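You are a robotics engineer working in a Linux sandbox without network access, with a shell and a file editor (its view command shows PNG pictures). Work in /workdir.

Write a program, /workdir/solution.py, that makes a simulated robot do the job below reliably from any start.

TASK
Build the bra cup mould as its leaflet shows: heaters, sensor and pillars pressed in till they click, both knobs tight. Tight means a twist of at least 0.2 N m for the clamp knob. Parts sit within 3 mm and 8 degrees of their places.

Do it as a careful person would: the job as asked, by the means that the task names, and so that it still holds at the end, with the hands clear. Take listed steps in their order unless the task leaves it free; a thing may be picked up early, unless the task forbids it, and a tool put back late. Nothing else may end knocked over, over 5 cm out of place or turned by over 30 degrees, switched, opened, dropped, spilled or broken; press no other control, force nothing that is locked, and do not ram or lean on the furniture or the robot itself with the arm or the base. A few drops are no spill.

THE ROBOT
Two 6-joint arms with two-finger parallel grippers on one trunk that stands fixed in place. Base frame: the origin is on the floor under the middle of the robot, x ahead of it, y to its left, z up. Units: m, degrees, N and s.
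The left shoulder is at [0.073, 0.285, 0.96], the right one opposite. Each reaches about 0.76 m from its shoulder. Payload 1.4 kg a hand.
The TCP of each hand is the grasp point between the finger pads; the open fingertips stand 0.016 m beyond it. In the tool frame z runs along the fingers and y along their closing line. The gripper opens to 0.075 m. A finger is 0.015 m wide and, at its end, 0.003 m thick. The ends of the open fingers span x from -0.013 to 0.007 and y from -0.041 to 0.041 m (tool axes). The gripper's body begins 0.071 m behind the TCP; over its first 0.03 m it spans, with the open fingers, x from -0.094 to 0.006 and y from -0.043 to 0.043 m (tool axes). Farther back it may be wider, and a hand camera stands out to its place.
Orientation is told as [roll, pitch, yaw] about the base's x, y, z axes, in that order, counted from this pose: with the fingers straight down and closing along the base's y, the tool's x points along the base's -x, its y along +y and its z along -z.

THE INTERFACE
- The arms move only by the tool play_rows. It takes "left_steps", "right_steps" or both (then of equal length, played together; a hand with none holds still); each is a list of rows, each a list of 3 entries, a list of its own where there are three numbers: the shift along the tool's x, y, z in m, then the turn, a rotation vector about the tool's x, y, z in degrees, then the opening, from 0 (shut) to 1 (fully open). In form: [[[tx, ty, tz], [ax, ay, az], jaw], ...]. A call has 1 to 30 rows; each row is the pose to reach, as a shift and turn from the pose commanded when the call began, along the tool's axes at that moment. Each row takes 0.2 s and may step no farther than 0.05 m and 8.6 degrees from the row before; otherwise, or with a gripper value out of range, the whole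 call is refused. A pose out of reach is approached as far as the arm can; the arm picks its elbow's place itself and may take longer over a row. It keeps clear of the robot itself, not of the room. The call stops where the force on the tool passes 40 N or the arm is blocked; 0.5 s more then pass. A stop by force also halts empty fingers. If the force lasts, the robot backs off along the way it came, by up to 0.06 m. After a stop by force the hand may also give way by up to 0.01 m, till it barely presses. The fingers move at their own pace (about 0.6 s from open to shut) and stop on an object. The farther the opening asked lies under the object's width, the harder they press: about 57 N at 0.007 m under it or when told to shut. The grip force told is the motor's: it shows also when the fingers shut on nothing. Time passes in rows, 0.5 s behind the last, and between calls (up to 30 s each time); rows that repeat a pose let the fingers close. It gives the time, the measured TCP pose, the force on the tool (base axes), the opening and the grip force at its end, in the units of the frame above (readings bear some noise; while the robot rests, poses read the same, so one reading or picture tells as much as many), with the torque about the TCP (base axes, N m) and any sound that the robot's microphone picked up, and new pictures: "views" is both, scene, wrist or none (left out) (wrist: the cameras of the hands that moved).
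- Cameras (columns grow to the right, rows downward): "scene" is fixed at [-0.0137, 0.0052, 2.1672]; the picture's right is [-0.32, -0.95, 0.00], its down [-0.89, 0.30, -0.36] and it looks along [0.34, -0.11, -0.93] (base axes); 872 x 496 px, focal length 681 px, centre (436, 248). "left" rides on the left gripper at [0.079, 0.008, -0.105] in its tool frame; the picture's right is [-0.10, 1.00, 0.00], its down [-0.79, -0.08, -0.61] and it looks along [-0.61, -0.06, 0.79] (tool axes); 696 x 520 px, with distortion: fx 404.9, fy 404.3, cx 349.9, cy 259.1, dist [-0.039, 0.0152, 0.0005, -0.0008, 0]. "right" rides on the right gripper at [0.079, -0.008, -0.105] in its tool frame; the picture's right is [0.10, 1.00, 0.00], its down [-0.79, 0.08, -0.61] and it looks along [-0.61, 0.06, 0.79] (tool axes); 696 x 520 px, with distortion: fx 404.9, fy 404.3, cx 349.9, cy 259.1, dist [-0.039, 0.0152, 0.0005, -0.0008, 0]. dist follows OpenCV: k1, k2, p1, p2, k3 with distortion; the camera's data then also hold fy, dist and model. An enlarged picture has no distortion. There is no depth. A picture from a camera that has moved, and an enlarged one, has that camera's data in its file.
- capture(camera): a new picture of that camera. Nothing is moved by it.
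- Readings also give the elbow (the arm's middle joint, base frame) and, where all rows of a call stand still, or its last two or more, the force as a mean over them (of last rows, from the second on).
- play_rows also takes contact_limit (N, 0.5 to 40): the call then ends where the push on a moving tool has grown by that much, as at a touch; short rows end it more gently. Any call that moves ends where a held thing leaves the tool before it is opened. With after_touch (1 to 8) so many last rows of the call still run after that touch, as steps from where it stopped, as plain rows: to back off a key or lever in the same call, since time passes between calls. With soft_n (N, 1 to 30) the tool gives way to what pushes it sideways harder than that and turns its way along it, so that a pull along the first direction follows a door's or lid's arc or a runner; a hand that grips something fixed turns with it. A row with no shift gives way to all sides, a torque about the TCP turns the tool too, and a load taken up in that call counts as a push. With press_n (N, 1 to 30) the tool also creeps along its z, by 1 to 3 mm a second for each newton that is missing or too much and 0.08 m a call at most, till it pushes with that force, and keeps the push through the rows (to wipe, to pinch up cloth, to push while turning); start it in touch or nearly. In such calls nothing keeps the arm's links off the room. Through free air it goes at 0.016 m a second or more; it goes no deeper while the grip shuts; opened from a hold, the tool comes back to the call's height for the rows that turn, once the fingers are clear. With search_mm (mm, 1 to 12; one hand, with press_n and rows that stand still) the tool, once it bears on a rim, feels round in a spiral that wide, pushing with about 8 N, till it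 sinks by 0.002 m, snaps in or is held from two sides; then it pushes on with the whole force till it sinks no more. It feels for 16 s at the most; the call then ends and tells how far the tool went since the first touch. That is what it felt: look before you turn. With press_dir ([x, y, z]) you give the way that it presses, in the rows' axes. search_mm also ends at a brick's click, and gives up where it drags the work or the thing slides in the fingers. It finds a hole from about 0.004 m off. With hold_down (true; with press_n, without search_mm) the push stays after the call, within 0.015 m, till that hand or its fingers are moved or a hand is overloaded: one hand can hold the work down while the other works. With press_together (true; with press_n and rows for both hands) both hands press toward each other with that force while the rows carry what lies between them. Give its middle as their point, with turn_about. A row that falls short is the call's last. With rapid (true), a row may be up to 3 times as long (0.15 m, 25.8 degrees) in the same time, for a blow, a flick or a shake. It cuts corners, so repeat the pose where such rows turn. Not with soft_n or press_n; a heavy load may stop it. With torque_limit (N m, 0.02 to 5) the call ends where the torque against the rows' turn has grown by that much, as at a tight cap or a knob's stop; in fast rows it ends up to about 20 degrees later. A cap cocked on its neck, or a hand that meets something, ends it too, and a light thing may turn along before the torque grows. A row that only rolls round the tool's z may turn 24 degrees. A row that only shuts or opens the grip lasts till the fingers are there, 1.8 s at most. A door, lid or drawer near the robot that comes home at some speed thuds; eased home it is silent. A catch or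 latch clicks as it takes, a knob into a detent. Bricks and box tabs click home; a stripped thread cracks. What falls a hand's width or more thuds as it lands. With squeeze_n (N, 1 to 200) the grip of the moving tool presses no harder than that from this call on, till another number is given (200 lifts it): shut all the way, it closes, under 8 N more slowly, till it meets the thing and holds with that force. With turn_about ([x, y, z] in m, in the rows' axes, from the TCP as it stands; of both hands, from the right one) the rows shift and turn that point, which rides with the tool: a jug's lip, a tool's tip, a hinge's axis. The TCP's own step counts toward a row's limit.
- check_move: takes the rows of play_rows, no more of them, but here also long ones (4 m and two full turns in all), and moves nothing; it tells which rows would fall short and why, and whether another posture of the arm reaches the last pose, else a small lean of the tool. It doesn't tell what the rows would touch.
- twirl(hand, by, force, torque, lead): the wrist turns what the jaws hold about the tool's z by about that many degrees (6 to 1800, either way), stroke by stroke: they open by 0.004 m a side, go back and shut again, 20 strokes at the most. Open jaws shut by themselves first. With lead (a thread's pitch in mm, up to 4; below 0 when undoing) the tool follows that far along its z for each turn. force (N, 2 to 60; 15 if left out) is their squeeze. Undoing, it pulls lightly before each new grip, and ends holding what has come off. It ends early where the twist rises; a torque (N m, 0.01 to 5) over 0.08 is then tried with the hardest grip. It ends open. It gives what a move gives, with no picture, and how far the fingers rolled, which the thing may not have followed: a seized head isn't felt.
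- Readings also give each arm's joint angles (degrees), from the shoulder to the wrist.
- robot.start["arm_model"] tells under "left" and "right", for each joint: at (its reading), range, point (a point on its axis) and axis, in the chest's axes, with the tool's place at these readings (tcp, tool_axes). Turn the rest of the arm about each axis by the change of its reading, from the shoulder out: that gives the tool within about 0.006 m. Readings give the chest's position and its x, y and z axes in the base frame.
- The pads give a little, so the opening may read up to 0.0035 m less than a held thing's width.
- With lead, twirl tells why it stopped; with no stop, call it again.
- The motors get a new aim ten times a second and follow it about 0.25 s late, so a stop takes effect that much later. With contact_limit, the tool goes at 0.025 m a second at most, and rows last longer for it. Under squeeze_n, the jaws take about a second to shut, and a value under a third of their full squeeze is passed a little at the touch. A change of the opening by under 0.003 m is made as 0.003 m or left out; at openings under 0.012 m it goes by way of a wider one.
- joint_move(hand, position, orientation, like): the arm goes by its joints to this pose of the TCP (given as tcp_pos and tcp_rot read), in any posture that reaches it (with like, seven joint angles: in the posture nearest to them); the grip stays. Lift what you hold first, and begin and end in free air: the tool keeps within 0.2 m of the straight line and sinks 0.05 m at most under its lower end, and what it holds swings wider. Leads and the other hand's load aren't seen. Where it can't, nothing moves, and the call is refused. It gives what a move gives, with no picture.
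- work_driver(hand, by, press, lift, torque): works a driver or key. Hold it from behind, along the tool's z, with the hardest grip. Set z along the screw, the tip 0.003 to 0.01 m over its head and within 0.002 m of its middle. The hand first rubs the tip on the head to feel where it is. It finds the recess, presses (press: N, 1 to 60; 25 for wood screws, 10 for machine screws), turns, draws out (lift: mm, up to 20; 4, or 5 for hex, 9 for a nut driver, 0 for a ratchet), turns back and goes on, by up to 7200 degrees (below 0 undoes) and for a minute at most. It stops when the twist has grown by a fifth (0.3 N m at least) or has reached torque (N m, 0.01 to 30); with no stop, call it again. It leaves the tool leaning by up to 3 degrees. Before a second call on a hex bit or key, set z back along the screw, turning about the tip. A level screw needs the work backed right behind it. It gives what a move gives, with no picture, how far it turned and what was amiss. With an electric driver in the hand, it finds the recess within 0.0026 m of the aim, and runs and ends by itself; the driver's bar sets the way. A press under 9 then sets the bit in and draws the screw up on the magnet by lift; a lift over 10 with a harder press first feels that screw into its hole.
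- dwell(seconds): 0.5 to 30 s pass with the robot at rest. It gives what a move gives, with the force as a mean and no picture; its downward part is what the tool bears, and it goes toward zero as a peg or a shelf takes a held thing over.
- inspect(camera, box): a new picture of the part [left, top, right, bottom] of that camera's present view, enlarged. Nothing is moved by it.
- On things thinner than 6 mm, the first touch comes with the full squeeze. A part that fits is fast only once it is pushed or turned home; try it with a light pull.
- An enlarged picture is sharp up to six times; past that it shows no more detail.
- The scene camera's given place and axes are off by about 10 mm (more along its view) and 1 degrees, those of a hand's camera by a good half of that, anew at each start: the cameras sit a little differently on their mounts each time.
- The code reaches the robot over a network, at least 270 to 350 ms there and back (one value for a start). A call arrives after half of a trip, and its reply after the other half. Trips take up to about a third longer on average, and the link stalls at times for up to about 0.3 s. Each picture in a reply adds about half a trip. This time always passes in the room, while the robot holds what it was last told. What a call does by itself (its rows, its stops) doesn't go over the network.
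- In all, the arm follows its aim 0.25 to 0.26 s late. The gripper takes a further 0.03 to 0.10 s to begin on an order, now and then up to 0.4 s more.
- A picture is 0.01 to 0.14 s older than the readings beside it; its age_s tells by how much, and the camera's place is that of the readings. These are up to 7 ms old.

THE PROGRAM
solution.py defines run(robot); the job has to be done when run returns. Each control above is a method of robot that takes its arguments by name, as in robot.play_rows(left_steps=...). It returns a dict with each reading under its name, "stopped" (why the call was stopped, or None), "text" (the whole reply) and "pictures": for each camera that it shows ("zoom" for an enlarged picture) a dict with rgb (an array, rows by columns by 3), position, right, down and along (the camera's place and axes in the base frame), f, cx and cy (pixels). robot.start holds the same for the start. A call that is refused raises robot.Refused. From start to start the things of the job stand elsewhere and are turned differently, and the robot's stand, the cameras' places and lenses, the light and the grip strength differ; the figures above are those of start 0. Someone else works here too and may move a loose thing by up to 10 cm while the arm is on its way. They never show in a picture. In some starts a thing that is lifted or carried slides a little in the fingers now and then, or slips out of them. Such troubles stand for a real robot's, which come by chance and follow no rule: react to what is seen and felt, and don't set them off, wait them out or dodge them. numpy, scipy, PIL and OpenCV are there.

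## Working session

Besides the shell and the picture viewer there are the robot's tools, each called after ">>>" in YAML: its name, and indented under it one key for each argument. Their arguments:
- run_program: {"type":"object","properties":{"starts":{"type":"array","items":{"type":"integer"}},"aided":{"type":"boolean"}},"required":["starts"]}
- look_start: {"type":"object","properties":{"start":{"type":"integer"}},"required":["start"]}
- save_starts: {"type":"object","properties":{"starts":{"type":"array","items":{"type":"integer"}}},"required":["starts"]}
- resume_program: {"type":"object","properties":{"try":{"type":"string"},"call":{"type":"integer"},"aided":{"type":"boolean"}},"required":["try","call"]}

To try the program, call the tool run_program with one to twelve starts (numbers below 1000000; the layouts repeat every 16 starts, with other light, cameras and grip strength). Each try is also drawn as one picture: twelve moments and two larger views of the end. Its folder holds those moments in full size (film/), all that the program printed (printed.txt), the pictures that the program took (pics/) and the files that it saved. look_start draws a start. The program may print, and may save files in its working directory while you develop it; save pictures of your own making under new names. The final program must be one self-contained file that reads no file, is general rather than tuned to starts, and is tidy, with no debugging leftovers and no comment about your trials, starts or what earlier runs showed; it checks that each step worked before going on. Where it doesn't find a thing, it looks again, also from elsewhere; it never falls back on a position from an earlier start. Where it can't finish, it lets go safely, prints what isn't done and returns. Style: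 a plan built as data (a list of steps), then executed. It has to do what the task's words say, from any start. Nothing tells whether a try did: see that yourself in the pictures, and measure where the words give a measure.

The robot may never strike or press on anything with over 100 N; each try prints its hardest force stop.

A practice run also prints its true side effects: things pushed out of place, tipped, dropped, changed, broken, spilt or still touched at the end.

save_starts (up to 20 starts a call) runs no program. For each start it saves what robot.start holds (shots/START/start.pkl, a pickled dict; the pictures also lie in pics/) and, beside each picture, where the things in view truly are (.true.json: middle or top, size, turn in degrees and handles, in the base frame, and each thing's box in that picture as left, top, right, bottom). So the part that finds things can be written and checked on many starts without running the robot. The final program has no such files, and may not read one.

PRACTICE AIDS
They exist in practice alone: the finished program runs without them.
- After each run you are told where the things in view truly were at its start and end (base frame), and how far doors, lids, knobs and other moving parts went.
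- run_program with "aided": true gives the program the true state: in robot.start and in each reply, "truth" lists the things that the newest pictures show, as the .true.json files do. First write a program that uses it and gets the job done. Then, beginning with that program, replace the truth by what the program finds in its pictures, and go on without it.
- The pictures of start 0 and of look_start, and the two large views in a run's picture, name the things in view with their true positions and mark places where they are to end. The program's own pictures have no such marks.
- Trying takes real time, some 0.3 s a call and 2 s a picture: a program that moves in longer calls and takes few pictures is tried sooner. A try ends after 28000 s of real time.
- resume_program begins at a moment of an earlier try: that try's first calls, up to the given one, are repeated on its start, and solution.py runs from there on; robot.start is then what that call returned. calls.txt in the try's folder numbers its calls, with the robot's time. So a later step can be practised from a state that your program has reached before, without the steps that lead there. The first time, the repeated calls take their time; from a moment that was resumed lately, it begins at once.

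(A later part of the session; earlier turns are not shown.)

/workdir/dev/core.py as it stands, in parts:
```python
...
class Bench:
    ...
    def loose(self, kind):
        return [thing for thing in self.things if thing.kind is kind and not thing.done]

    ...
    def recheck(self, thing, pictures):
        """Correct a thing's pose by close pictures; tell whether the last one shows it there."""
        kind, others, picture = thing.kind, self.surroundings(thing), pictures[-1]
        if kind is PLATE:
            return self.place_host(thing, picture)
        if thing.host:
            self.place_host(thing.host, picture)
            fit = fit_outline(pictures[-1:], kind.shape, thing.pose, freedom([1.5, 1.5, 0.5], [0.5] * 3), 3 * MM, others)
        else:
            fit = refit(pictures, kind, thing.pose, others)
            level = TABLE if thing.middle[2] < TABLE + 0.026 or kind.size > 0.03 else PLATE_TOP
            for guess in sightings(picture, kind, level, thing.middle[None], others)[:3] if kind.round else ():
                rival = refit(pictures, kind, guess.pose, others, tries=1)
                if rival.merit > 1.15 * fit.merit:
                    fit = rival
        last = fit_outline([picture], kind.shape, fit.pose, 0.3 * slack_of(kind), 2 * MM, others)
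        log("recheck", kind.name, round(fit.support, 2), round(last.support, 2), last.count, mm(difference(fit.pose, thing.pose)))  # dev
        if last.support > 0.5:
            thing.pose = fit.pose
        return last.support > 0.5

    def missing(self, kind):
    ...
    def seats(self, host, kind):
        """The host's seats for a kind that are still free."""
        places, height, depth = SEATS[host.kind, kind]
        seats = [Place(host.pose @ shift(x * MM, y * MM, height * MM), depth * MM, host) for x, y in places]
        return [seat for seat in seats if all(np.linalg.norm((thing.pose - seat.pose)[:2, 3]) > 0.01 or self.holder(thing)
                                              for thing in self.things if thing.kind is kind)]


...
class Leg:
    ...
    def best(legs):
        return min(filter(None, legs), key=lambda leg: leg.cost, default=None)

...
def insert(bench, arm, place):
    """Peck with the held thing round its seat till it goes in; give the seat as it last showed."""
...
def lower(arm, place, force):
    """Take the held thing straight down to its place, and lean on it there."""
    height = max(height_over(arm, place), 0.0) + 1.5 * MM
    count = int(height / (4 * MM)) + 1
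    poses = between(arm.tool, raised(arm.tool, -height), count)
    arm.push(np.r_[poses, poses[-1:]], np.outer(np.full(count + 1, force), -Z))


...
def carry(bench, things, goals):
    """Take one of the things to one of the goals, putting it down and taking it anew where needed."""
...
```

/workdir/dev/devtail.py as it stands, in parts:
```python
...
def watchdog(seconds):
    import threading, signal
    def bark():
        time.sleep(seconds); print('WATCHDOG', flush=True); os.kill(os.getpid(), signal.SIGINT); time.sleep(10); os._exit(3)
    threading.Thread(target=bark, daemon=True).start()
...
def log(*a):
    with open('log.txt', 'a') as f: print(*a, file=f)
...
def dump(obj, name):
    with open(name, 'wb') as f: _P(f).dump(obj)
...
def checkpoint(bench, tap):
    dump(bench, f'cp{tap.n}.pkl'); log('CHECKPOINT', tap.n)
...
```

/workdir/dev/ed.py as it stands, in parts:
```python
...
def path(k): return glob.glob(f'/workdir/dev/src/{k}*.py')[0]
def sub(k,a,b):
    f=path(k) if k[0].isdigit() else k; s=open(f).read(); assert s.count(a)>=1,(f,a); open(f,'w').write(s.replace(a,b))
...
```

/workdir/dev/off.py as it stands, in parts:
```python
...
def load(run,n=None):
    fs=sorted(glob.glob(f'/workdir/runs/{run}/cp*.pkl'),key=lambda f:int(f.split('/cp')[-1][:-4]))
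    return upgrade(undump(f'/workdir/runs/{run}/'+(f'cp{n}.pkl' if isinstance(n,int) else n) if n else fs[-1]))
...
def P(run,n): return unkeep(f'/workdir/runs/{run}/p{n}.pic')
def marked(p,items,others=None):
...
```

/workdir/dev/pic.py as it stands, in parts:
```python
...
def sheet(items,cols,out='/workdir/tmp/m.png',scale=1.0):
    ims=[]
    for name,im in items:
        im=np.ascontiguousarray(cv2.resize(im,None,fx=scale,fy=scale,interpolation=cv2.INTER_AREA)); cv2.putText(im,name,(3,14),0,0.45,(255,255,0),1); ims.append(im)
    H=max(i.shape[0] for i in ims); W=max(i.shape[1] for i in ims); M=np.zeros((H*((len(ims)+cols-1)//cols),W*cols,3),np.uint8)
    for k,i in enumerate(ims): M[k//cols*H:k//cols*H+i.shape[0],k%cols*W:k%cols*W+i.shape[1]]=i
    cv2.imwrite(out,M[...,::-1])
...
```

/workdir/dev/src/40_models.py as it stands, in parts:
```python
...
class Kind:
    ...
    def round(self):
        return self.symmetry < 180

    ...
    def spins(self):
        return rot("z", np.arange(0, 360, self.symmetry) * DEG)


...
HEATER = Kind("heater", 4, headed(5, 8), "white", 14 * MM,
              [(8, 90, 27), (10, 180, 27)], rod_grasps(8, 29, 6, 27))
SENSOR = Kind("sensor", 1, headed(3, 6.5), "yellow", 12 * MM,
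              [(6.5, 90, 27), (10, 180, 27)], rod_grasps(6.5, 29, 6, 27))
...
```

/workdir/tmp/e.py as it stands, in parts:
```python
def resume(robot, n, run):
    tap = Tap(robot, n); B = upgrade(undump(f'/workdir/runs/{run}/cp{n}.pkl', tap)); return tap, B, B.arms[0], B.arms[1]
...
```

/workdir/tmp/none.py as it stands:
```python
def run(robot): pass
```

```bash
cd /workdir; cat dev/src/70_planning.py dev/src/80_handling.py
```

```text
# ------------------------------------------------------------------ choosing grasps

BACK = shift(z=-0.055)
HOVER = 0.022
LEG_COST = 2.5


def free_places(bench, thing, keep_off=Solids()):
    """Places where a thing may be put down for a while: bare spots of the table, and free holes."""
    kind, spots = thing.kind, bench.spots
    others = bench.solids([thing]) + keep_off
    flawed = (bench.bare <= 0) & (thing.solids.distance(spots) > 0.025)
    gaps = np.min([others.distance(spots + 0.012 * Z, 0.1), others.distance(spots + 0.05 * Z, 0.1),
                   cKDTree(spots[flawed & (bench.on_table(spots, 0.02) | kind.round)]).query(spots)[0] + 0.015], 0)
    far = np.min([np.linalg.norm(spots[:, :2] - arm.base[:2, 3], axis=1) for arm in bench.arms], 0)
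    middles = spots[bench.on_table(spots, 0.033) & ~flawed & (far < 0.58) & (gaps > 0.02)]
    rest = kind.rests[0]
    headings = np.arange(0, 360 if kind.round else 180, 30 if rest[1] else 360 if kind.round else 10) * DEG
    poses = shift(*middles.T)[:, None] @ rot("z", headings) @ rest_pose(*rest)
    hull = np.unique(np.round(apply(rest_pose(*rest), skin(kind.shape.solids, 0.03))[:, :2], 2), axis=0)
    feet = apply(shift(*middles.T)[:, None] @ rot("z", headings), np.c_[hull, np.zeros(len(hull))])
    room = gaps[cKDTree(spots).query(feet)[1]].min(2)
    room[room <= 0.012] = 0
    places = []
    while room.size and room.max() > 0.012:
        best = np.minimum(room, 0.06).mean(1).argmax()
        places += [Place(T, cost=2 * np.exp(-gap / 0.02)) for T, gap in zip(poses[best], room[best]) if gap > 0.012]
        room[np.linalg.norm(middles - middles[best], axis=1) < 0.1 - 0.3 * kind.size] = 0
    for host in bench.loose(RACK) + bench.loose(DIE_RACK) + [bench.mould] * (kind in SNAPS):
        if (host.kind, kind) in SEATS:
            places += [replace(seat, cost=0.8) for seat in bench.seats(host, kind)]
    return places


def stations(tools, depth):
    """The tool's poses at a place, drawn back from it, and lifted off it."""
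    return np.array([tools, tools @ BACK, raised(tools, depth + HOVER)])


def reach_costs(arm, tools, depths):
    """What it costs an arm to work with its tool at these poses, whatever stands round them."""
    costs = np.full(tools.shape[:-2], np.inf)
    tilt = np.arccos(np.clip(-tools[..., 2, 2], -1, 1))
    corners = np.c_[arm.given_mount[:3, 3], (0, 0.008, 0.012), (0, -0.008, 0.012), (-0.093, 0.02, -0.051), (-0.093, -0.02, -0.051)]
    hopeful = ((tilt < 63 * DEG) & (tools[..., 2, 3] + np.min(tools[..., 2, :3] @ corners, -1) > TABLE)
               & (np.linalg.norm(tools[..., :2, 3] - arm.base[:2, 3], axis=-1) < 0.76))
    depths = np.broadcast_to(depths, costs.shape)[hopeful]
    room = arm.room(arm.solve(stations(tools[hopeful], depths))).min(0)
    flat_view = np.maximum(0, (tools[hopeful] @ arm.mount)[:, 2, 2] + 0.5)
    costs[hopeful] = np.where(room > 3 * DEG, np.exp(-room / (8 * DEG)) + np.where(depths > 0, 1.0, 0.3)
                              * ((tilt[hopeful] / (45 * DEG)) ** 2 + flat_view), np.inf)
    return costs


def room_costs(bench, arm, thing, grasp, tools, depth, margin=1.5 * MM):
    """What it costs to work with the tool at these poses among all that stands there."""
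    costs = reach_costs(arm, tools, depth)
    balls = hand_balls(arm, grasp.opening)
    costs[np.min(tools[:, 2, :3] @ balls[:, :3].T - balls[:, 3], 1) + tools[:, 2, 3] < TABLE - 2.7 * MM + margin] = np.inf
    hopeful = np.flatnonzero(np.isfinite(costs))
    if len(hopeful):
        tools = tools[hopeful]
        poses = np.r_[stations(tools, depth), [tools @ shift(z=-0.025), raised(tools, depth / 2 + 0.008)]]
        gaps = clearance(arm, arm.solve(poses.reshape(-1, 4, 4)), bench.obstacles(arm, [thing]), balls).reshape(len(poses), -1).min(0)
        costs[hopeful] += np.where(gaps > margin - 0.7 * MM, 2.5 * np.exp(-np.maximum(gaps, 0) / (3.5 * MM)), np.inf)
    return costs


def makeshift_grasps(bench, thing, count=5000):
    """A few grasps, drawn by chance, that just get hold of a small thing where it is awkward to reach."""
    kind, axis, lying = thing.kind, thing.pose[:3, 2], abs(thing.pose[2, 2]) < 0.5
    heading, tilt, roll = bench.chance.uniform([-180, 0, -32], [180, 60, 32], (count, 3)).T * DEG
    tools = tool_axes(heading, tilt, roll * lying)
    along, climbs = np.abs(tools[:, :3, 1] @ axis), np.abs(tools[:, 2, :3]).T
    widths = 2 * kind.radius * np.sqrt(1 - along ** 2) + kind.length * along
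    openings = np.round(widths + bench.chance.choice([9 * MM, 14 * MM], count), 3)
    spots = np.where(along > 0.8, kind.length / 2, kind.middle) if lying else kind.length / 2 + np.sign(axis[2]) * (kind.length / 2 - 5 * MM)
    points = thing.pose[:3, 3] + np.outer(spots * np.ones(count), axis)
    bites = np.minimum((points[:, 2] - TABLE - 6 * MM * climbs[0] - (openings / 2 + 3 * MM) * climbs[1] + 2 * MM * climbs[1]) / climbs[2], 6 * MM)
    tools = shift(*points.T) @ tools @ shift(-1 * MM, 0, bites - 16 * MM)
    fees = 1 + 3 * climbs[1] + 2 * along * np.sqrt(1 - along ** 2) - 100 * bites
    grasps = []
    for arm in bench.arms:
        costs = np.where((bites > 0) & (openings < FULL_OPENING), fees + reach_costs(arm, tools, 0.0), np.inf)
        hopeful = np.flatnonzero(np.isfinite(costs))
        for k in hopeful[np.argsort(costs[hopeful] + bench.chance.uniform(0, 1, len(hopeful)))][:200]:
            grasp = Grasp(inverse(thing.pose) @ tools[k], widths[k], openings[k], fees[k] + 1, firm=False)
            if len(grasps) < 12 and np.isfinite(room_costs(bench, arm, thing, grasp, tools[k, None], 0.0)[0]):
                grasps.append(grasp)
    return grasps


@dataclass
class Leg:
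    """One carry of a thing: by which arm and grasp, with which spin, to where, and the whole way's cost."""
    thing: Thing
    arm: Arm
    grasp: Grasp
    spin: np.ndarray
    place: Place
    cost: float


def plan_leg(bench, thing, goals, stops=(), makeshifts=()):
    """The first leg of the cheapest way that takes a thing to one of the goals, perhaps by way of stops."""
    kind, grasps = thing.kind, [*thing.kind.grasps, *makeshifts]
    places = [Place(thing.pose, 0.02 if thing.host or kind is DIE else 0.0), *goals, *stops]
    poses, depths, fees = (np.array([getattr(place, name) for place in places]) for name in ("pose", "depth", "cost"))
    tools = poses[:, None, None] @ (kind.spins @ np.array([grasp.pose for grasp in grasps])[:, None])
    ways = list(itertools.product(bench.arms, grasps))
    costs = np.concatenate([reach_costs(arm, tools, depths[:, None, None]) for arm in bench.arms], 1)
    costs[np.ix_((np.abs(poses[:, 2, 2] - poses[0, 2, 2]) > 0.5) | (depths > 0), [not grasp.firm for _, grasp in ways])] = np.inf
    way_fees = LEG_COST + np.array([grasp.cost for _, grasp in ways])
    is_goal = np.array([False] + [True] * len(goals) + [False] * len(stops))
    checked = set()
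    for _ in range(600):
        best, ahead = costs.min(2), np.where(is_goal, 0.0, np.inf)
        for _ in range(4):
            arrival = best + (ahead + fees)[:, None]
            departure = best + arrival[1:].min(0) + way_fees
            ahead = np.where(is_goal, 0.0, departure.min(1))
        if not np.isfinite(ahead[0]):
            return None
        chain, at = [], 0
        while not is_goal[at] and len(chain) < 8:
            way = departure[at].argmin()
            chain += [(at, way), (at := 1 + arrival[1:, way].argmin(), way)]
        if checked.issuperset(chain):
            log("plan", kind.name, round(ahead[0], 1), len(checked), [(at, ways[w][0].side[0], w % len(grasps), round(best[at, w], 1)) for at, w in chain])  # dev
            return Leg(thing, *ways[chain[0][1]], kind.spins[costs[chain[0]].argmin()], places[chain[1][0]], ahead[0])
        for at, way in set(chain) - checked:
            costs[at, way] = room_costs(bench, ways[way][0], thing, ways[way][1], tools[at, way % len(grasps)], depths[at])
            checked.add((at, way))
    return None
# ------------------------------------------------------------------ taking and putting

PECKS = np.array([(0, 0)] + [(radius * np.cos(angle), radius * np.sin(angle))
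                             for radius, count in ((1.4, 5), (2.6, 8)) for angle in np.arange(count) * 2.4]) * MM


def plan_carry(bench, things, goals):
    """The first leg that takes one of the things toward a goal: straight there, unless that is awkward."""
    def best(legs):
        return min(filter(None, legs), key=lambda leg: leg.cost, default=None)

    leg = best(plan_leg(bench, thing, goals) for thing in things)
    if leg is None or leg.cost > 2 * LEG_COST + 1.5:
        stops = {thing: free_places(bench, thing) for thing in things}
        leg = best(plan_leg(bench, thing, goals, stops[thing]) for thing in things)
        if leg is None:
            leg = best(plan_leg(bench, thing, goals, stops[thing], makeshift_grasps(bench, thing))
                       for thing in things if thing.kind.size < 0.03 and not thing.host)
    return leg


def approach(bench, leg, goals):
    """Look, and plan anew where needed, till a hand stands right before the thing; give the leg."""
    thing, pictures = leg.thing, []
    for _ in range(5):
        arm, tool = leg.arm, thing.pose @ leg.spin @ leg.grasp.pose
        before = arm.reach(tool @ BACK)
        if pictures:
            bench.travel(arm, [before], leg.grasp.opening)
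            pictures.append(bench.look(arm))
        else:
            pictures.append(bench.view(arm, thing.middle, 0.17 + thing.kind.size, before))
        if not bench.recheck(thing, pictures):
            thing.merit = 0.0
            raise Trouble(f"the {thing.kind.name} is not where it was")
        tools = thing.pose @ thing.kind.spins @ leg.grasp.pose
        changes = np.linalg.norm(difference(tools, tool) * np.repeat([1, 0.03], 3), axis=1)
        nearest = changes.argmin()
        if changes[nearest] > 6 * MM or not np.isfinite(room_costs(bench, arm, thing, leg.grasp, tools[nearest, None], 0.0, 0.0)[0]):
            leg = plan_carry(bench, [thing], goals)
            if leg is None:
                raise Trouble(f"no grasp takes the {thing.kind.name} to its place")
        elif len(pictures) > 1:
            return replace(leg, spin=thing.kind.spins[nearest])
    raise Trouble(f"the {thing.kind.name} does not show plainly")


def seize(leg):
    """Close the fingers on a thing that lies before the hand."""
    thing, arm, grasp = leg.thing, leg.arm, leg.grasp
    tool = thing.pose @ leg.spin @ grasp.pose
    near_table = lowest(arm, arm.solve(tool), hand_balls(arm, grasp.opening)) < TABLE + 3 * MM
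    arm.settle(tool @ shift(z=-0.025), 1.5 * MM, 3)
    arm.line(raised(tool, -0.5 * MM * near_table), 0.006, learn=not near_table)
    if arm.miss(tool) > 2 * MM:
        arm.line(raised(tool, -0.5 * MM * near_table), learn=False)
    off = difference(inverse(arm.tool) @ tool @ inverse(grasp.pose), inverse(grasp.pose))
    log("seize", thing.kind.name, arm.side, "miss", mm(difference(inverse(tool) @ arm.tool, np.eye(4))), "tilt", round(np.arccos(-tool[2, 2]) / DEG))  # dev
    arm.grasp = grasp
    if arm.miss(tool) > 7 * MM:
        raise Trouble(f"the hand does not get to the {thing.kind.name}")
    width = arm.grip(0, squeeze_n=thing.kind.squeeze if grasp.firm else 15)
    if abs(width - grasp.width + 1 * MM) > 3.5 * MM if grasp.firm else width < 4 * MM:
        thing.merit = 0.0
        raise Trouble(f"the fingers missed the {thing.kind.name}")
    arm.held, arm.grasp = thing, replace(grasp, pose=inverse(moved(inverse(grasp.pose), off * [1, 0, 1, 0, 1, 0])), width=width)


def check_hold(arm):
    if abs(arm.width - arm.grasp.width) > 2.5 * MM:
        raise Trouble(f"the {arm.held.kind.name} has slipped")


def lift(arm):
    thing, arm.loaded = arm.held, True
    height = (0.02 if thing.host or thing.kind is DIE else 0.0) + HOVER
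    thing.host = None
    arm.line(raised(arm.tool, height), 0.006)
    check_hold(arm)


def sight_held(arm, picture):
    """Correct the held thing's pose in the hand by a picture."""
    kind, tool = arm.held.kind, arm.tool
    start, fits = tool @ inverse(arm.grasp.pose), []
    for scale in (1.0, 3.0):
        twists = freedom([2 * scale, 0.7, 2 * scale], [1, 3 * scale, 1], tool[:3, :3])
        twists[:3, 3:] = np.cross(twists[3:, 3:].T, start[:3, 3] - tool[:3, 3]).T
        for nudge in ([0, 0], [0, 1], [0, -1], [1, 0], [-1, 0])[:5 if scale > 1 else 1]:
            fits.append(fit_outline([picture], kind.shape, moved(start, twists[:, [0, 4]] @ nudge), twists, 3 * MM * scale))
        if fits[0].support > 0.75:
            break
    fit = max(fits, key=lambda fit: fit.merit * (1.1 if fit is fits[0] else 1.0))
    log("held", kind.name, round(fit.support, 2), fit.count, mm(difference(inverse(tool) @ fit.pose, inverse(arm.grasp.pose))))  # dev
    if fit.support > 0.45:
        arm.grasp = replace(arm.grasp, pose=inverse(fit.pose) @ tool)


def take_aim(bench, arm, place):
    """Look at the held thing and at its seat; give the seat as it shows."""
    check_hold(arm)
    picture = bench.look(arm)
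    sight_held(arm, picture)
    if not place.host:
        return place
    local = inverse(place.host.pose) @ place.pose
    if not bench.place_host(place.host, picture, arm.held.kind.shape.solids.at(arm.tool @ inverse(arm.grasp.pose))):
        raise Trouble(f"the {place.host.kind.name} is not where it was")
    return replace(place, pose=place.host.pose @ local)


def bring(bench, arm, place):
    """Carry the held thing to just over a place; give that place, spun to suit the hand."""
    thing = arm.held
    for _ in range(3):
        costs = room_costs(bench, arm, thing, arm.grasp, place.pose @ thing.kind.spins @ arm.grasp.pose, place.depth, 0.0)
        if not np.isfinite(costs.min()):
            break
        place = replace(place, pose=place.pose @ thing.kind.spins[costs.argmin()])
        bench.travel(arm, [arm.reach(raised(place.pose @ arm.grasp.pose, place.depth + HOVER))])
        if arm.grasp.firm:
            place = take_aim(bench, arm, place)
        if arm.miss(raised(place.pose @ arm.grasp.pose, place.depth + HOVER)) < 12 * MM:
            return place
    raise Trouble(f"the {thing.kind.name} can not be brought to its place as it is held")


def height_over(arm, place):
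    """How far the held thing still is over its place."""
    return (arm.tool @ inverse(arm.grasp.pose))[2, 3] - place.pose[2, 3]


def insert(bench, arm, place):
    """Peck with the held thing round its seat till it goes in; give the seat as it last showed."""
    entry = min(place.depth, 0.02) - 2 * MM
    for count, offset in enumerate(np.r_[PECKS[:1], PECKS[:1], PECKS[1:6], PECKS]):
        if count in (0, 1, 7):
            arm.settle(raised(place.pose @ arm.grasp.pose, place.depth + 4 * MM), 1.2 * MM, 3)
            place = take_aim(bench, arm, place)
        mouth = shift(*offset, place.depth) @ place.pose @ arm.grasp.pose
        arm.settle(raised(mouth, 3.5 * MM))
        log("peck", count, "off", mm(difference(arm.tool, mouth)))  # dev
        depths = np.array([-1.5, 0.5, 2.5, 4, 4, 4]) * MM
        arm.push([raised(mouth, -depth) for depth in depths], np.outer([0, 0, 0, 2, 4, 6], -Z))
        check_hold(arm)
        log("     ", "sunk", round((place.depth - height_over(arm, place)) / MM, 1), mm(difference(arm.tool, mouth)))  # dev
        if place.depth - height_over(arm, place) > min(4.5 * MM, entry):
            return place
        arm.push([mouth, raised(mouth, 2 * MM), raised(mouth, 5 * MM)], np.zeros((3, 3)))
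    raise Trouble(f"the {arm.held.kind.name} does not find its seat")


def lower(arm, place, force):
    """Take the held thing straight down to its place, and lean on it there."""
    height = max(height_over(arm, place), 0.0) + 1.5 * MM
    count = int(height / (4 * MM)) + 1
    poses = between(arm.tool, raised(arm.tool, -height), count)
    arm.push(np.r_[poses, poses[-1:]], np.outer(np.full(count + 1, force), -Z))


def press(arm, forces):
    """Push down where the tool is, ever harder, till something clicks; tell whether it did."""
    for force in forces:
        if "snap" in arm.heard:
            break
        arm.push([arm.tool] * 3, np.outer([force - 3, force, force], -Z))
    return "snap" in arm.heard


def release(bench, arm, place=None):
    """Open the fingers and draw the hand back."""
    thing = arm.held
    arm.relax()
    if thing:
        bench.set_pose(thing, place.pose if place else arm.tool @ inverse(arm.grasp.pose))
        thing.host = place and place.host
    arm.held = None
    arm.grip(arm.grasp.opening, squeeze_n=200)
    arm.line(arm.tool @ BACK, 0.008)


def put(bench, arm, place):
    """Bring the held thing to a place and leave it there."""
    thing = arm.held
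    place = bring(bench, arm, place)
    arm.heard = ""
    if place.host:
        place = insert(bench, arm, place)
    else:
        arm.settle(raised(place.pose @ arm.grasp.pose, 6 * MM), 1.5 * MM, 2)
    lower(arm, place, 4.0 if place.host else 0.0)
    if place.host is bench.mould and thing.kind in SNAPS:
        thing.done = press(arm, (9, 13, 17, 21, 24))
    log("put", thing.kind.name, "height", round(height_over(arm, place) / MM, 1), "heard", arm.heard)  # dev
    release(bench, arm, place)


def carry(bench, things, goals):
    """Take one of the things to one of the goals, putting it down and taking it anew where needed."""
    for _ in range(5):
        leg = plan_carry(bench, things, goals)
        if leg is None:
            raise Trouble(f"no grasp takes a {things[0].kind.name} to its place")
        leg = approach(bench, leg, goals)
        seize(leg)
        lift(leg.arm)
        put(bench, leg.arm, leg.place)
        if any(leg.place is goal for goal in goals):
            return leg.thing
        things = [leg.thing]
    raise Trouble(f"the {things[0].kind.name} does not get to its place")
```

```bash
cd /workdir; cat dev/devtail.py dev/explib.py dev/exp9.py dev/exp12.py dev/build.py dev/x.sh dev/lg.sh dev/off.py dev/ed.py dev/feas.py
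```

```text
# ---- development aids (never in the final program)
import pickle, os, time, sys, traceback
np.set_printoptions(precision=2, suppress=True, linewidth=200)
def watchdog(seconds):
    import threading, signal
    def bark():
        time.sleep(seconds); print('WATCHDOG', flush=True); os.kill(os.getpid(), signal.SIGINT); time.sleep(10); os._exit(3)
    threading.Thread(target=bark, daemon=True).start()
class Tap:
    """counts and logs calls"""
    def __init__(s, robot, n=0):
        s.robot, s.n, s.start, s.Refused = robot, n, robot.start, robot.Refused
        s.truth = robot.start.get('truth'); s.f = open('log.txt', 'a'); s.t0=time.time()
    def __getattr__(s, name):
        def call(**k):
            r = getattr(s.robot, name)(**k); s.n += 1
            if r.get('truth'): s.truth = r['truth']
            h = k.get('hand') or ('left' if 'left_steps' in k else 'right')
            if 'time' in r:
                extra = ' | '.join(l for l in r['text'].split('\n') if not l.startswith(('left_', 'right_', 'chest', 'time', 'stops so far', 'truth')) and 'joints allow a turn' not in l)[:400]
                s.f.write(f"   #{s.n} t{r['time']} {name} {h[0]} n{len(k.get(h+'_steps',[]))} p{r[h+'_tcp_pos']} F{r[h+'_wrist_force']} w{r[h+'_width']} g{r[h+'_grasp_force']} {extra}\n")
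            else: s.f.write(f"   #{s.n} {name} {k}\n")
            s.f.flush()
            return r
        return call
def log(*a):
    with open('log.txt', 'a') as f: print(*a, file=f)
def mm(twist): return (np.asarray(twist) / np.repeat([MM, DEG], 3)).round(1)
class _P(pickle.Pickler):
    def persistent_id(s, o):
        if isinstance(o, Tap): return 'robot'
        if isinstance(o, type) and globals().get(o.__name__) is o and o.__module__==__name__: return 'g:' + o.__name__
        if type(o).__name__ == 'Kind': return 'g:' + next(k for k, v in globals().items() if v is o)
def dump(obj, name):
    with open(name, 'wb') as f: _P(f).dump(obj)
def undump(name, robot=None):
    class U(pickle.Unpickler):
        def persistent_load(s, i): return robot if i == 'robot' else globals()[i[2:]]
    return U(open(name, 'rb')).load()
def checkpoint(bench, tap):
    dump(bench, f'cp{tap.n}.pkl'); log('CHECKPOINT', tap.n)
def keep(picture, name):
    dump((cv2.imencode('.jpg', picture.rgb, [1, 96])[1], picture.f, picture.centre, picture.place, picture.screen), name + '.pic')
def unkeep(name):
    j, f, c, place, screen = undump(name)
    return Picture(cv2.imdecode(j, 1), f, c, place).cover(screen)
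def overlay(picture, items, name, scale=1, crop=None):
    im = cv2.resize(picture.rgb, None, fx=scale, fy=scale, interpolation=cv2.INTER_CUBIC); allp=[]
    for shape, T in items:
        px = shape.trace(picture, T)[1]; allp.append(px)
        for u in px: cv2.circle(im, tuple(int(v) for v in ((u + 0.5) * scale - 0.5) * 8), 4, (0, 255, 0), -1, cv2.LINE_AA, 3)
    if crop:
        c=np.concatenate(allp); c=((c.min(0)+c.max(0))/2*scale).astype(int); a=np.maximum(c-crop,0); im=im[a[1]:a[1]+2*crop,a[0]:a[0]+2*crop]
    cv2.imwrite(name, im[..., ::-1])

cv2.setNumThreads(1)
def rss():
    import resource
    return resource.getrusage(resource.RUSAGE_SELF).ru_maxrss // 1024
def profiled(f):
    def g(robot):
        import cProfile, pstats
        p = cProfile.Profile(time.process_time)
        try: return p.runcall(f, robot)
        finally: pstats.Stats(p, stream=open('prof.txt', 'w')).sort_stats('cumtime').print_stats(45)
    return g

def upgrade(B):
    if hasattr(B, 'fixtures'):
        f = B.fixtures; B.leaflet = Solids(f.poses[3:], f.halves[3:], f.rounds[3:]); del B.fixtures
        B.front = (inverse(B.mould.pose) @ B.table)[0, 3] - LEAFLET_SETBACK; B.table = B.mould.pose; B.left_end = 0.5
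        for thing in B.loose(FRAME) + B.loose(DIE): B.left_end = max(B.left_end, apply(inverse(B.table), skin(thing.solids))[:, 1].max())
    return B
def resume(robot, n, run):
    tap = Tap(robot, n); B = upgrade(undump(f'/workdir/runs/{run}/cp{n}.pkl', tap)); return tap, B, B.arms[0], B.arms[1]
def run(robot):
    watchdog(2400)
    tap = Tap(robot); B = Bench(tap); R, L = B.arms
    for a in (R, L): a.resync()
    for a in (L, R): B.fold(a)
    B.find_plate(R)
    pics = B.calibrate(R) + B.calibrate(L)
    for a in B.arms: log(a.side, mm(a.errors[:6]), a.errors[6:12] / DEG, mm(a.errors[12:]))
    B.find_leaflet(pics); del pics
    B.survey()
    for a in (L, R): B.fold(a)
    checkpoint(B, tap); print('checkpoint', tap.n, {k.name: B.missing(k) for k in PARTS + (RACK, DIE_RACK) if B.missing(k)}, 'cpu', round(time.process_time()), 'MB', rss())
def run(robot):
    watchdog(1500)
    tap, B, R, L = resume(robot, 117, '021_start6')
    try:
        for kind in (HEATER, HEATER):
            seat = max(B.seats(B.mould, kind), key=lambda p: np.linalg.norm((p.pose - R.base)[:2, 3]))
            t = carry(B, B.loose(kind), [seat]); print(kind.name, t.done, tap.n)
            t.done = True; checkpoint(B, tap)
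    except Trouble as e:
        print('TROUBLE', e); dump(B, 'end.pkl')
import sys,glob
parts=[open(f).read().strip('\n') for f in sorted(glob.glob('/workdir/dev/src/*.py'))]
text='\n\n\n'.join(parts)+'\n'
open('/workdir/dev/core.py','w').write(text)
if len(sys.argv)>1: text+='\n\n'+open('/workdir/dev/devtail.py').read()+'\n\n'+open(sys.argv[1]).read()
open('/workdir/solution.py','w').write(text)
print(len(text.splitlines()),'lines')
#!/bin/bash
cd /workdir && cat dev/explib.py dev/exp$1.py > tmp/e.py && python3 dev/build.py tmp/e.py && python3 -m py_compile solution.py && echo built
#!/bin/bash
# compact log: dev/lg.sh RUN
grep -v '^   #' /workdir/runs/$1/log.txt | sed 's/np.float64//g; s/np.int64//g; s/array//g; s/[][(),]//g; s/  */ /g; s/\. / /g; s/\.$//' | sed "s/'//g" | cut -c1-${2:-150}
import sys,glob; sys.path[:0]=['/workdir','/workdir/dev']
import solution; from pic import *
solution.log=lambda *a:None
def load(run,n=None):
    fs=sorted(glob.glob(f'/workdir/runs/{run}/cp*.pkl'),key=lambda f:int(f.split('/cp')[-1][:-4]))
    return upgrade(undump(f'/workdir/runs/{run}/'+(f'cp{n}.pkl' if isinstance(n,int) else n) if n else fs[-1]))
def sides(run): return {int(l.split()[0][1:]):l.split("'")[3] for l in open(f'/workdir/runs/{run}/log.txt') if ' capture ' in l}
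def P(run,n): return unkeep(f'/workdir/runs/{run}/p{n}.pic')
def marked(p,items,others=None):
    im=p.rgb.copy()
    for shape,T in items:
        pts,px,n,sg=shape.trace(p,T,others)
        if len(px)<2: continue
        gap,st=p.edges(px,n,sg,2.0)
        for v,g,s in zip(px,gap,st): cv2.circle(im,tuple(int(x) for x in v*8),9,(0,255,0) if abs(g)<1 and s>0.6*EDGE else (255,0,255),-1,cv2.LINE_AA,3)
    return im
import glob
def path(k): return glob.glob(f'/workdir/dev/src/{k}*.py')[0]
def sub(k,a,b):
    f=path(k) if k[0].isdigit() else k; s=open(f).read(); assert s.count(a)>=1,(f,a); open(f,'w').write(s.replace(a,b))
def cut(k,a,b,new):
    """replace from the start of a up to (not including) b; b=None is the end"""
    f=path(k) if k[0].isdigit() else k; s=open(f).read(); i=s.index(a); j=s.index(b,i+1) if b else len(s); open(f,'w').write(s[:i]+new+s[j:])
import sys; sys.path[:0]=['/workdir/dev']
from off import *
RUNS={0:'025_start0',1:'025_start1',2:'021_start2',3:'021_start3',4:'025_start4',5:'025_start5',6:'021_start6',8:'025_start8',9:'025_start9'}
def scene(s):
    B=load(RUNS[s])
    for k in PARTS:
        f=sorted(B.loose(k),key=lambda t:-t.merit); B.things=[t for t in B.things if t not in f[k.count:]]
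    if s==1: B.things.append(Thing(FRAME,shift(.598,.42,.752)@rot('z',1*DEG),2)); B.left_end=.552
    if s==5: B.loose(FRAME)[0].pose=shift(.563,.219,.751)@rot('z',-7*DEG); B.left_end=.555
    return B
def tilt(T): return round(np.arccos(-T[2,2])/DEG)
if __name__=='__main__':
  for s in map(int,sys.argv[1:]):
    B=scene(s); t0=time.time(); out=[]
    for kind in PARTS:
        line=[]
        while B.loose(kind):
            seat=max(B.seats(B.mould,kind),key=lambda p:np.linalg.norm((p.pose-B.arms[0].base)[:2,3]))
            leg=plan_carry(B,B.loose(kind),[seat]); t=leg.thing if leg else B.loose(kind)[0]
            w=f'{leg.cost:.1f}' if leg else 'X'
            for _ in range(4):
                if leg is None: w+='!'; break
                w+=leg.arm.side[0] if leg.grasp.firm else leg.arm.side[0].upper()
                t.pose,t.host=leg.place.pose,leg.place.host
                if leg.place is seat: break
                leg=plan_carry(B,[t],[seat])
            t.pose,t.host,t.done=seat.pose,B.mould,True; line.append(w)
        out.append(kind.name[:3]+' '+' '.join(line))
    print(s,(B.mould.pose[:2,3]/MM).round(),' | '.join(out),f'{time.time()-t0:.0f}s',flush=True)
```

```bash
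cd /workdir; ls runs/027_start6 | head -40; dev/lg.sh 027_start6; cat dev/pic.py dev/mont.py
```

```text
calls.txt
end.pkl
film
film.png
log.txt
p120.pic
p122.pic
p130.pic
p138.pic
p140.pic
pics
printed.txt
solution.py
plan heater 8.4 182 0 l 9 0.2 102 l 9 0.0 102 l 11 0.6 1 l 11 1.9
plan heater 8.2 181 0 l 9 0.0 102 l 9 0.0 102 l 11 0.6 1 l 11 1.9
recheck heater 0.81 0.82 83 0.7 1.3 -0.1 -1.4 -0.3 -0.2
recheck heater 0.7 0.65 99 0.1 -0.1 -0.4 1.1 0.2 0.3
seize heater left miss -0.9 -0.2 0.4 -0.2 -0.3 -0.1 tilt 1
held heater 0.65 70 -2.5 0.3 -0.2 -0.2 -2.7 0.6
put heater height -0.7 heard 
plan heater 5.3 12 0 l 11 0.6 1 l 11 1.9
recheck heater 0.73 0.74 77 1.8 2.4 0.3 -0 -0 -1.9
recheck heater 0.52 0.47 46 -0.1 0 0.2 -0.1 -0 0 
import sys; sys.path[:0]=['/workdir']
from solution import *
def sheet(items,cols,out='/workdir/tmp/m.png',scale=1.0):
    ims=[]
    for name,im in items:
        im=np.ascontiguousarray(cv2.resize(im,None,fx=scale,fy=scale,interpolation=cv2.INTER_AREA)); cv2.putText(im,name,(3,14),0,0.45,(255,255,0),1); ims.append(im)
    H=max(i.shape[0] for i in ims); W=max(i.shape[1] for i in ims); M=np.zeros((H*((len(ims)+cols-1)//cols),W*cols,3),np.uint8)
    for k,i in enumerate(ims): M[k//cols*H:k//cols*H+i.shape[0],k%cols*W:k%cols*W+i.shape[1]]=i
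    cv2.imwrite(out,M[...,::-1])
if __name__=='__main__':
    sheet([(f.split('/')[-1],undump(f).rgb) for f in sys.argv[3:]],int(sys.argv[1]),scale=float(sys.argv[2]))
import sys
from PIL import Image, ImageDraw
def mont(fs,out,cols=3,scale=1.0):
    ims=[Image.open(f).convert('RGB') for f in fs]
    W=int(max(i.width for i in ims)*scale); H=int(max(i.height for i in ims)*scale)
    rows=(len(ims)+cols-1)//cols
    M=Image.new('RGB',(W*cols,H*rows))
    for i,im in enumerate(ims):
        im=im.resize((int(im.width*scale),int(im.height*scale)),Image.LANCZOS)
        ImageDraw.Draw(im).text((3,3),fs[i].split('/')[-1],fill=(255,255,0))
        M.paste(im,((i%cols)*W,(i//cols)*H))
    M.save(out)
if __name__=='__main__':
    mont(sys.argv[3:],'/workdir/tmp/m.png',int(sys.argv[1]),float(sys.argv[2]))
```

View /workdir/start0/pics/000_scene.png

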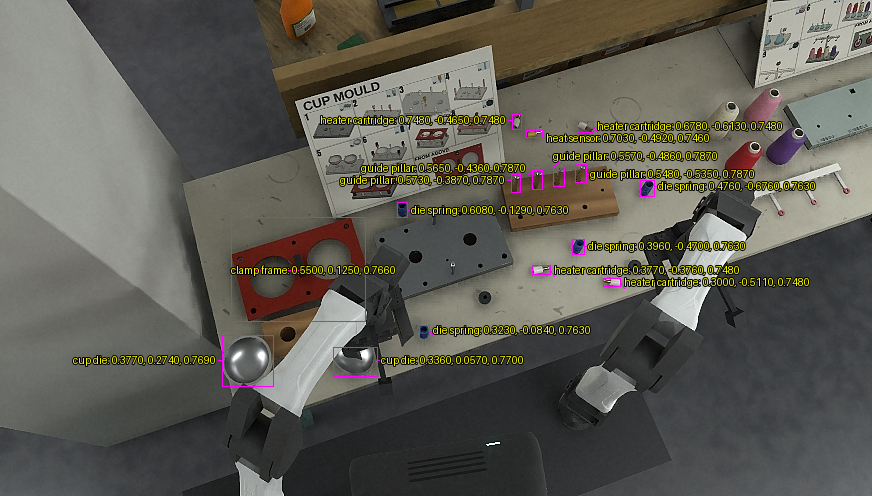

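```bash
cd /workdir; python3 dev/build.py tmp/none.py; cat > tmp/v.py <<'E'
import sys; sys.path[:0]=['/workdir/dev']
from off import *
B=load('027_start6','end.pkl')
items=[]
for n in (120,122,130,138,140):
    p=P('027_start6',n)
    im=marked(p,[(t.kind.shape,t.pose) for t in B.loose(HEATER)])
    items.append((str(n),im))
sheet(items[1:],2)
E
python3 tmp/v.py
```

```text
1870 lines
```

View /workdir/tmp/m.png

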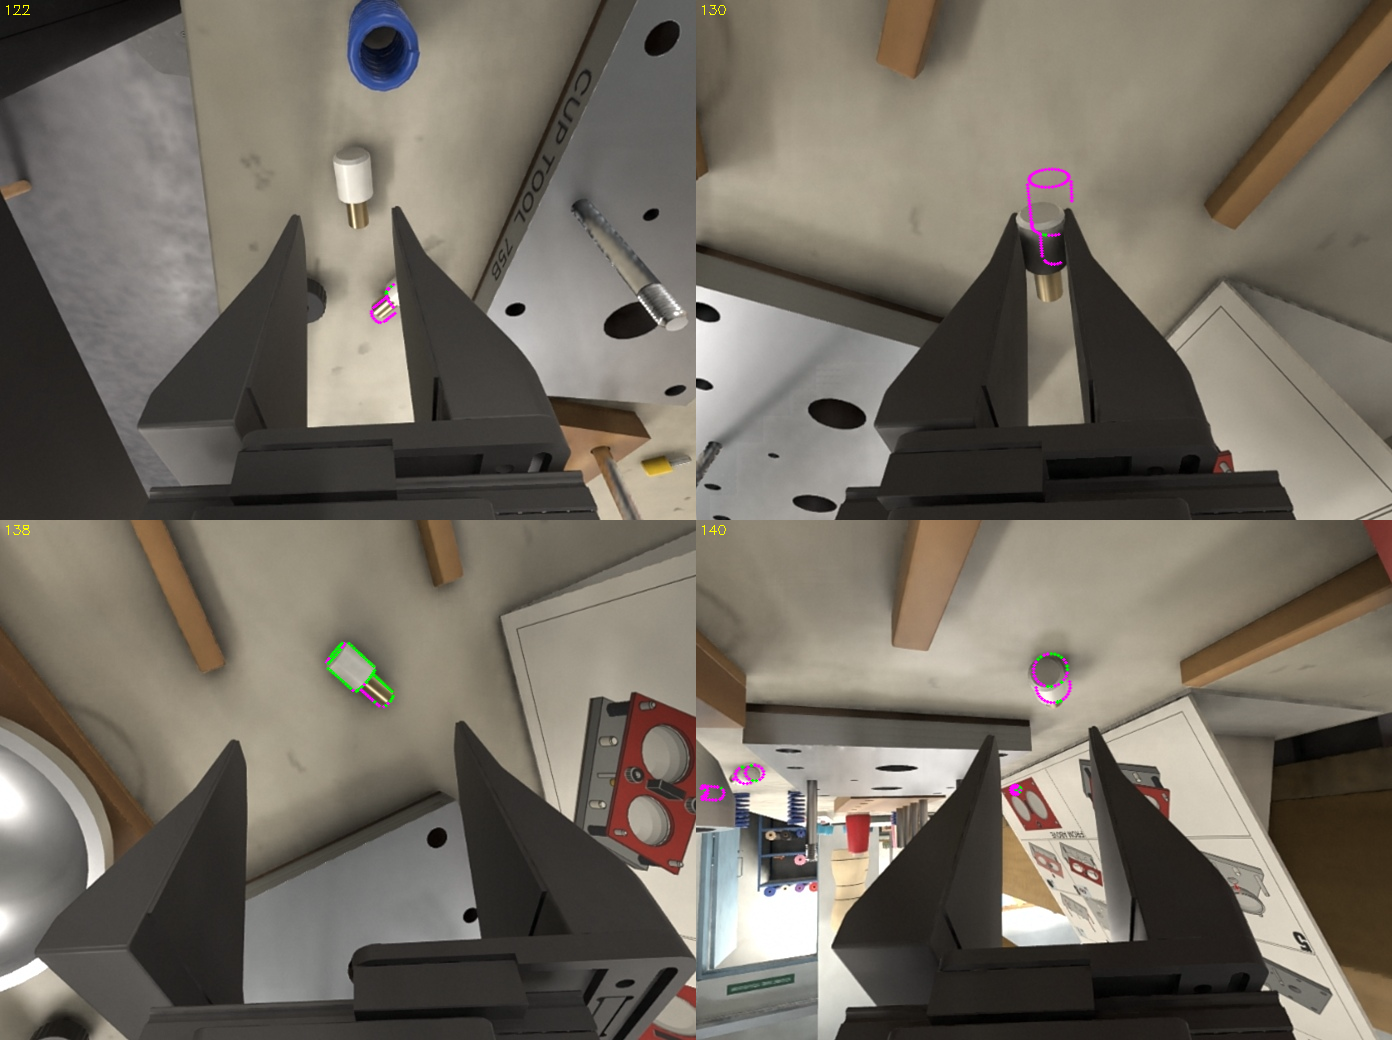

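```bash
cd /workdir
python3 - <<'E'
import sys; sys.path.insert(0,'dev')
from ed import *
sub('60','''        if last.support > 0.5:
            thing.pose = fit.pose
        return last.support > 0.5
''','''        shows = last.support > (0.5 if len(pictures) == 1 else 0.33)
        if shows:
            thing.pose = fit.pose
        return shows
''')
E
dev/x.sh 12
```

```text
1882 lines
built
```

>>> resume_program:
  try: "021_start6"
  call: 117
  aided: true

```text
start 6: the program ran to its end; ended at 370 s after 23 calls; force stops 0; side effects: none; picture: runs/028_start6/film.png
truly, at the start (base frame, m): die spring middle [0.336, -0.289, 0.763], turned 168.0 degrees; die spring middle [0.269, -0.31, 0.763], turned -16.0 degrees; die spring middle [0.282, 0.018, 0.763], turned 12.0 degrees; die spring middle [0.483, -0.552, 0.763], turned 78.0 degrees; cup die middle [0.324, 0.423, 0.77], turned 8.0 degrees; cup die middle [0.324, 0.188, 0.78], turned -83.0 degrees; clamp frame middle [0.566, 0.376, 0.766], turned -17.0 degrees; guide pillar middle [0.495, -0.238, 0.787], turned -97.0 degrees; guide pillar middle [0.489, -0.288, 0.787], turned -97.0 degrees; guide pillar middle [0.482, -0.337, 0.787], turned -97.0 degrees; guide pillar middle [0.476, -0.387, 0.787], turned -97.0 degrees; heater cartridge middle [0.241, -0.254, 0.748], turned 41.0 degrees; heater cartridge middle [0.648, -0.284, 0.748], turned 3.0 degrees; heater cartridge middle [0.283, -0.047, 0.748], turned -167.0 degrees; heater cartridge middle [0.315, -0.108, 0.748], turned 149.0 degrees; heat sensor middle [0.588, -0.283, 0.746], turned -47.0 degrees
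truly, at the end (base frame, m): die spring middle [0.336, -0.289, 0.763], turned 168.0 degrees; die spring middle [0.269, -0.31, 0.763], turned -16.0 degrees; die spring middle [0.483, -0.552, 0.763], turned 78.0 degrees; cup die middle [0.324, 0.423, 0.77], turned 8.0 degrees; cup die middle [0.324, 0.188, 0.78], turned -83.0 degrees; clamp frame middle [0.566, 0.376, 0.766], turned -17.0 degrees; guide pillar middle [0.495, -0.238, 0.787], turned -97.0 degrees; guide pillar middle [0.489, -0.288, 0.787], turned -97.0 degrees; guide pillar middle [0.482, -0.337, 0.787], turned -97.0 degrees; guide pillar middle [0.476, -0.387, 0.787], turned -97.0 degrees; heater cartridge middle [0.241, -0.254, 0.748], turned 41.0 degrees; heater cartridge middle [0.648, -0.284, 0.748], turned 3.0 degrees; heater cartridge middle [0.489, 0.179, 0.748], turned -150.0 degrees; heater cartridge middle [0.315, -0.108, 0.748], turned 149.0 degrees; heat sensor middle [0.588, -0.283, 0.746], turned -47.0 degrees; clamp knob middle [0.27, 0.066, 0.747], turned 177.0 degrees
TROUBLE the left arm does not reach
```

```bash
cd /workdir; tail -12 runs/028_start6/log.txt | cut -c1-220
```

```text
held heater 0.65 71 [-2.2  0.3  0.4 -0.2 -1.3  0.5]
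   #133 t357.6 play_rows l n2 p[0.4914, 0.1874, 0.7649] F[-2.1, -0.1, -0.6] w0.0146 g53.7 
   #134 t358.6 play_rows l n1 p[0.4914, 0.1873, 0.7647] F[1.7, -0.4, -0.4] w0.0146 g53.6 
   #135 t360.0 play_rows l n3 p[0.4929, 0.1868, 0.7593] F[0.3, -0.8, 0.9] w0.0146 g54.2 
put heater height 2.1 heard 
   #136 t361.0 play_rows l n1 p[0.4929, 0.1867, 0.7598] F[-0.3, -0.2, -0.7] w0.0146 g54.3 
   #137 t362.2 play_rows l n1 p[0.4929, 0.187, 0.7598] F[-0.6, -0.1, 0.2] w0.0316 g0.0 
   #138 t364.4 play_rows l n7 p[0.4907, 0.1862, 0.8133] F[0.3, 0.7, -1.0] w0.0316 g0.0 
plan heater 5.3 12 [(0, 'l', np.int64(11), np.float64(0.6)), (np.int64(1), 'l', np.int64(11), np.float64(1.9))]
   #139 t368.9 play_rows l n18 p[0.4551, 0.1687, 0.8248] F[-0.2, 0.0, -0.1] w0.0751 g0.0 
   #140 capture {'camera': 'left'}
recheck heater 0.72 0.71 77 [  -5.3   -1.7    0.3   85.4 -158.4    0.8]
```

```bash
cd /workdir; python3 - <<'E'
import sys; sys.path.insert(0,'dev')
from ed import *
sub('80','''        elif len(pictures) > 1:
            return replace(leg, spin=thing.kind.spins[nearest])
''','''        else:
            leg.spin = thing.kind.spins[nearest]
            if len(pictures) > 1:
                return leg
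''')
sub('80','lower(arm, place, 4.0 if place.host else 0.0)','lower(arm, place, 4.0 if place.host else 2.0)')
sub('70','[(at, ways[w][0].side[0], w % len(grasps), round(best[at, w], 1)) for at, w in chain]','" ".join(f"{at}{ways[w][0].side[0]}{w % len(grasps)}:{best[at, w]:.1f}" for at, w in chain)')
E
cat > dev/exp12.py <<'E'
def run(robot):
    watchdog(1500)
    tap, B, R, L = resume(robot, 117, '021_start6')
    try:
        for kind in (HEATER, HEATER, HEATER, HEATER, SENSOR):
            seat = max(B.seats(B.mould, kind), key=lambda p: np.linalg.norm((p.pose - R.base)[:2, 3]))
            t = carry(B, B.loose(kind), [seat]); print(kind.name, t.done, tap.n)
            t.done = True; checkpoint(B, tap)
    except Trouble as e:
        print('TROUBLE', e); log(traceback.format_exc()); dump(B, 'end.pkl')
E
dev/x.sh 12
```

```text
1884 lines
built
```

>>> resume_program:
  try: "021_start6"
  call: 117
  aided: true

```text
start 6: the program ran to its end; ended at 683 s after 188 calls; force stops 0; side effects: none; picture: runs/029_start6/film.png
truly, at the start (base frame, m): die spring middle [0.336, -0.289, 0.763], turned 168.0 degrees; die spring middle [0.269, -0.31, 0.763], turned -16.0 degrees; die spring middle [0.282, 0.018, 0.763], turned 12.0 degrees; die spring middle [0.483, -0.552, 0.763], turned 78.0 degrees; cup die middle [0.324, 0.423, 0.77], turned 8.0 degrees; cup die middle [0.324, 0.188, 0.78], turned -83.0 degrees; clamp frame middle [0.566, 0.376, 0.766], turned -17.0 degrees; guide pillar middle [0.495, -0.238, 0.787], turned -97.0 degrees; guide pillar middle [0.489, -0.288, 0.787], turned -97.0 degrees; guide pillar middle [0.482, -0.337, 0.787], turned -97.0 degrees; guide pillar middle [0.476, -0.387, 0.787], turned -97.0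 degrees; heater cartridge middle [0.241, -0.254, 0.748], turned 41.0 degrees; heater cartridge middle [0.648, -0.284, 0.748], turned 3.0 degrees; heater cartridge middle [0.283, -0.047, 0.748], turned -167.0 degrees; heater cartridge middle [0.315, -0.108, 0.748], turned 149.0 degrees; heat sensor middle [0.588, -0.283, 0.746], turned -47.0 degrees
truly, at the end (base frame, m): die spring middle [0.336, -0.289, 0.763], turned 168.0 degrees; die spring middle [0.269, -0.31, 0.763], turned -16.0 degrees; die spring middle [0.483, -0.552, 0.763], turned 78.0 degrees; cup die middle [0.324, 0.188, 0.78], turned -83.0 degrees; clamp frame middle [0.566, 0.376, 0.766], turned -17.0 degrees; guide pillar middle [0.495, -0.238, 0.787], turned -97.0 degrees; guide pillar middle [0.489, -0.288, 0.787], turned -97.0 degrees; guide pillar middle [0.482, -0.337, 0.787], turned -97.0 degrees; guide pillar middle [0.476, -0.387, 0.787], turned -97.0 degrees; heater cartridge middle [0.241, -0.254, 0.748], turned 41.0 degrees; heater cartridge middle [0.374, 0.029, 0.767], turned 61.0 degrees; heat sensor middle [0.588, -0.283, 0.746], turned -47.0 degrees; clamp knob middle [0.261, -0.119, 0.747], turned -101.0 degrees; mould bolster middle [0.44, -0.035, 0.784], turned -90.0 degrees; parts block middle [0.448, -0.333, 0.751], turned -97.0 degrees; cup mould leaflet middle [0.681, -0.025, 0.873], turned -89.0 degrees
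heater False 186
heater True 250
heater False 300
TROUBLE no grasp takes the heater to its place
```

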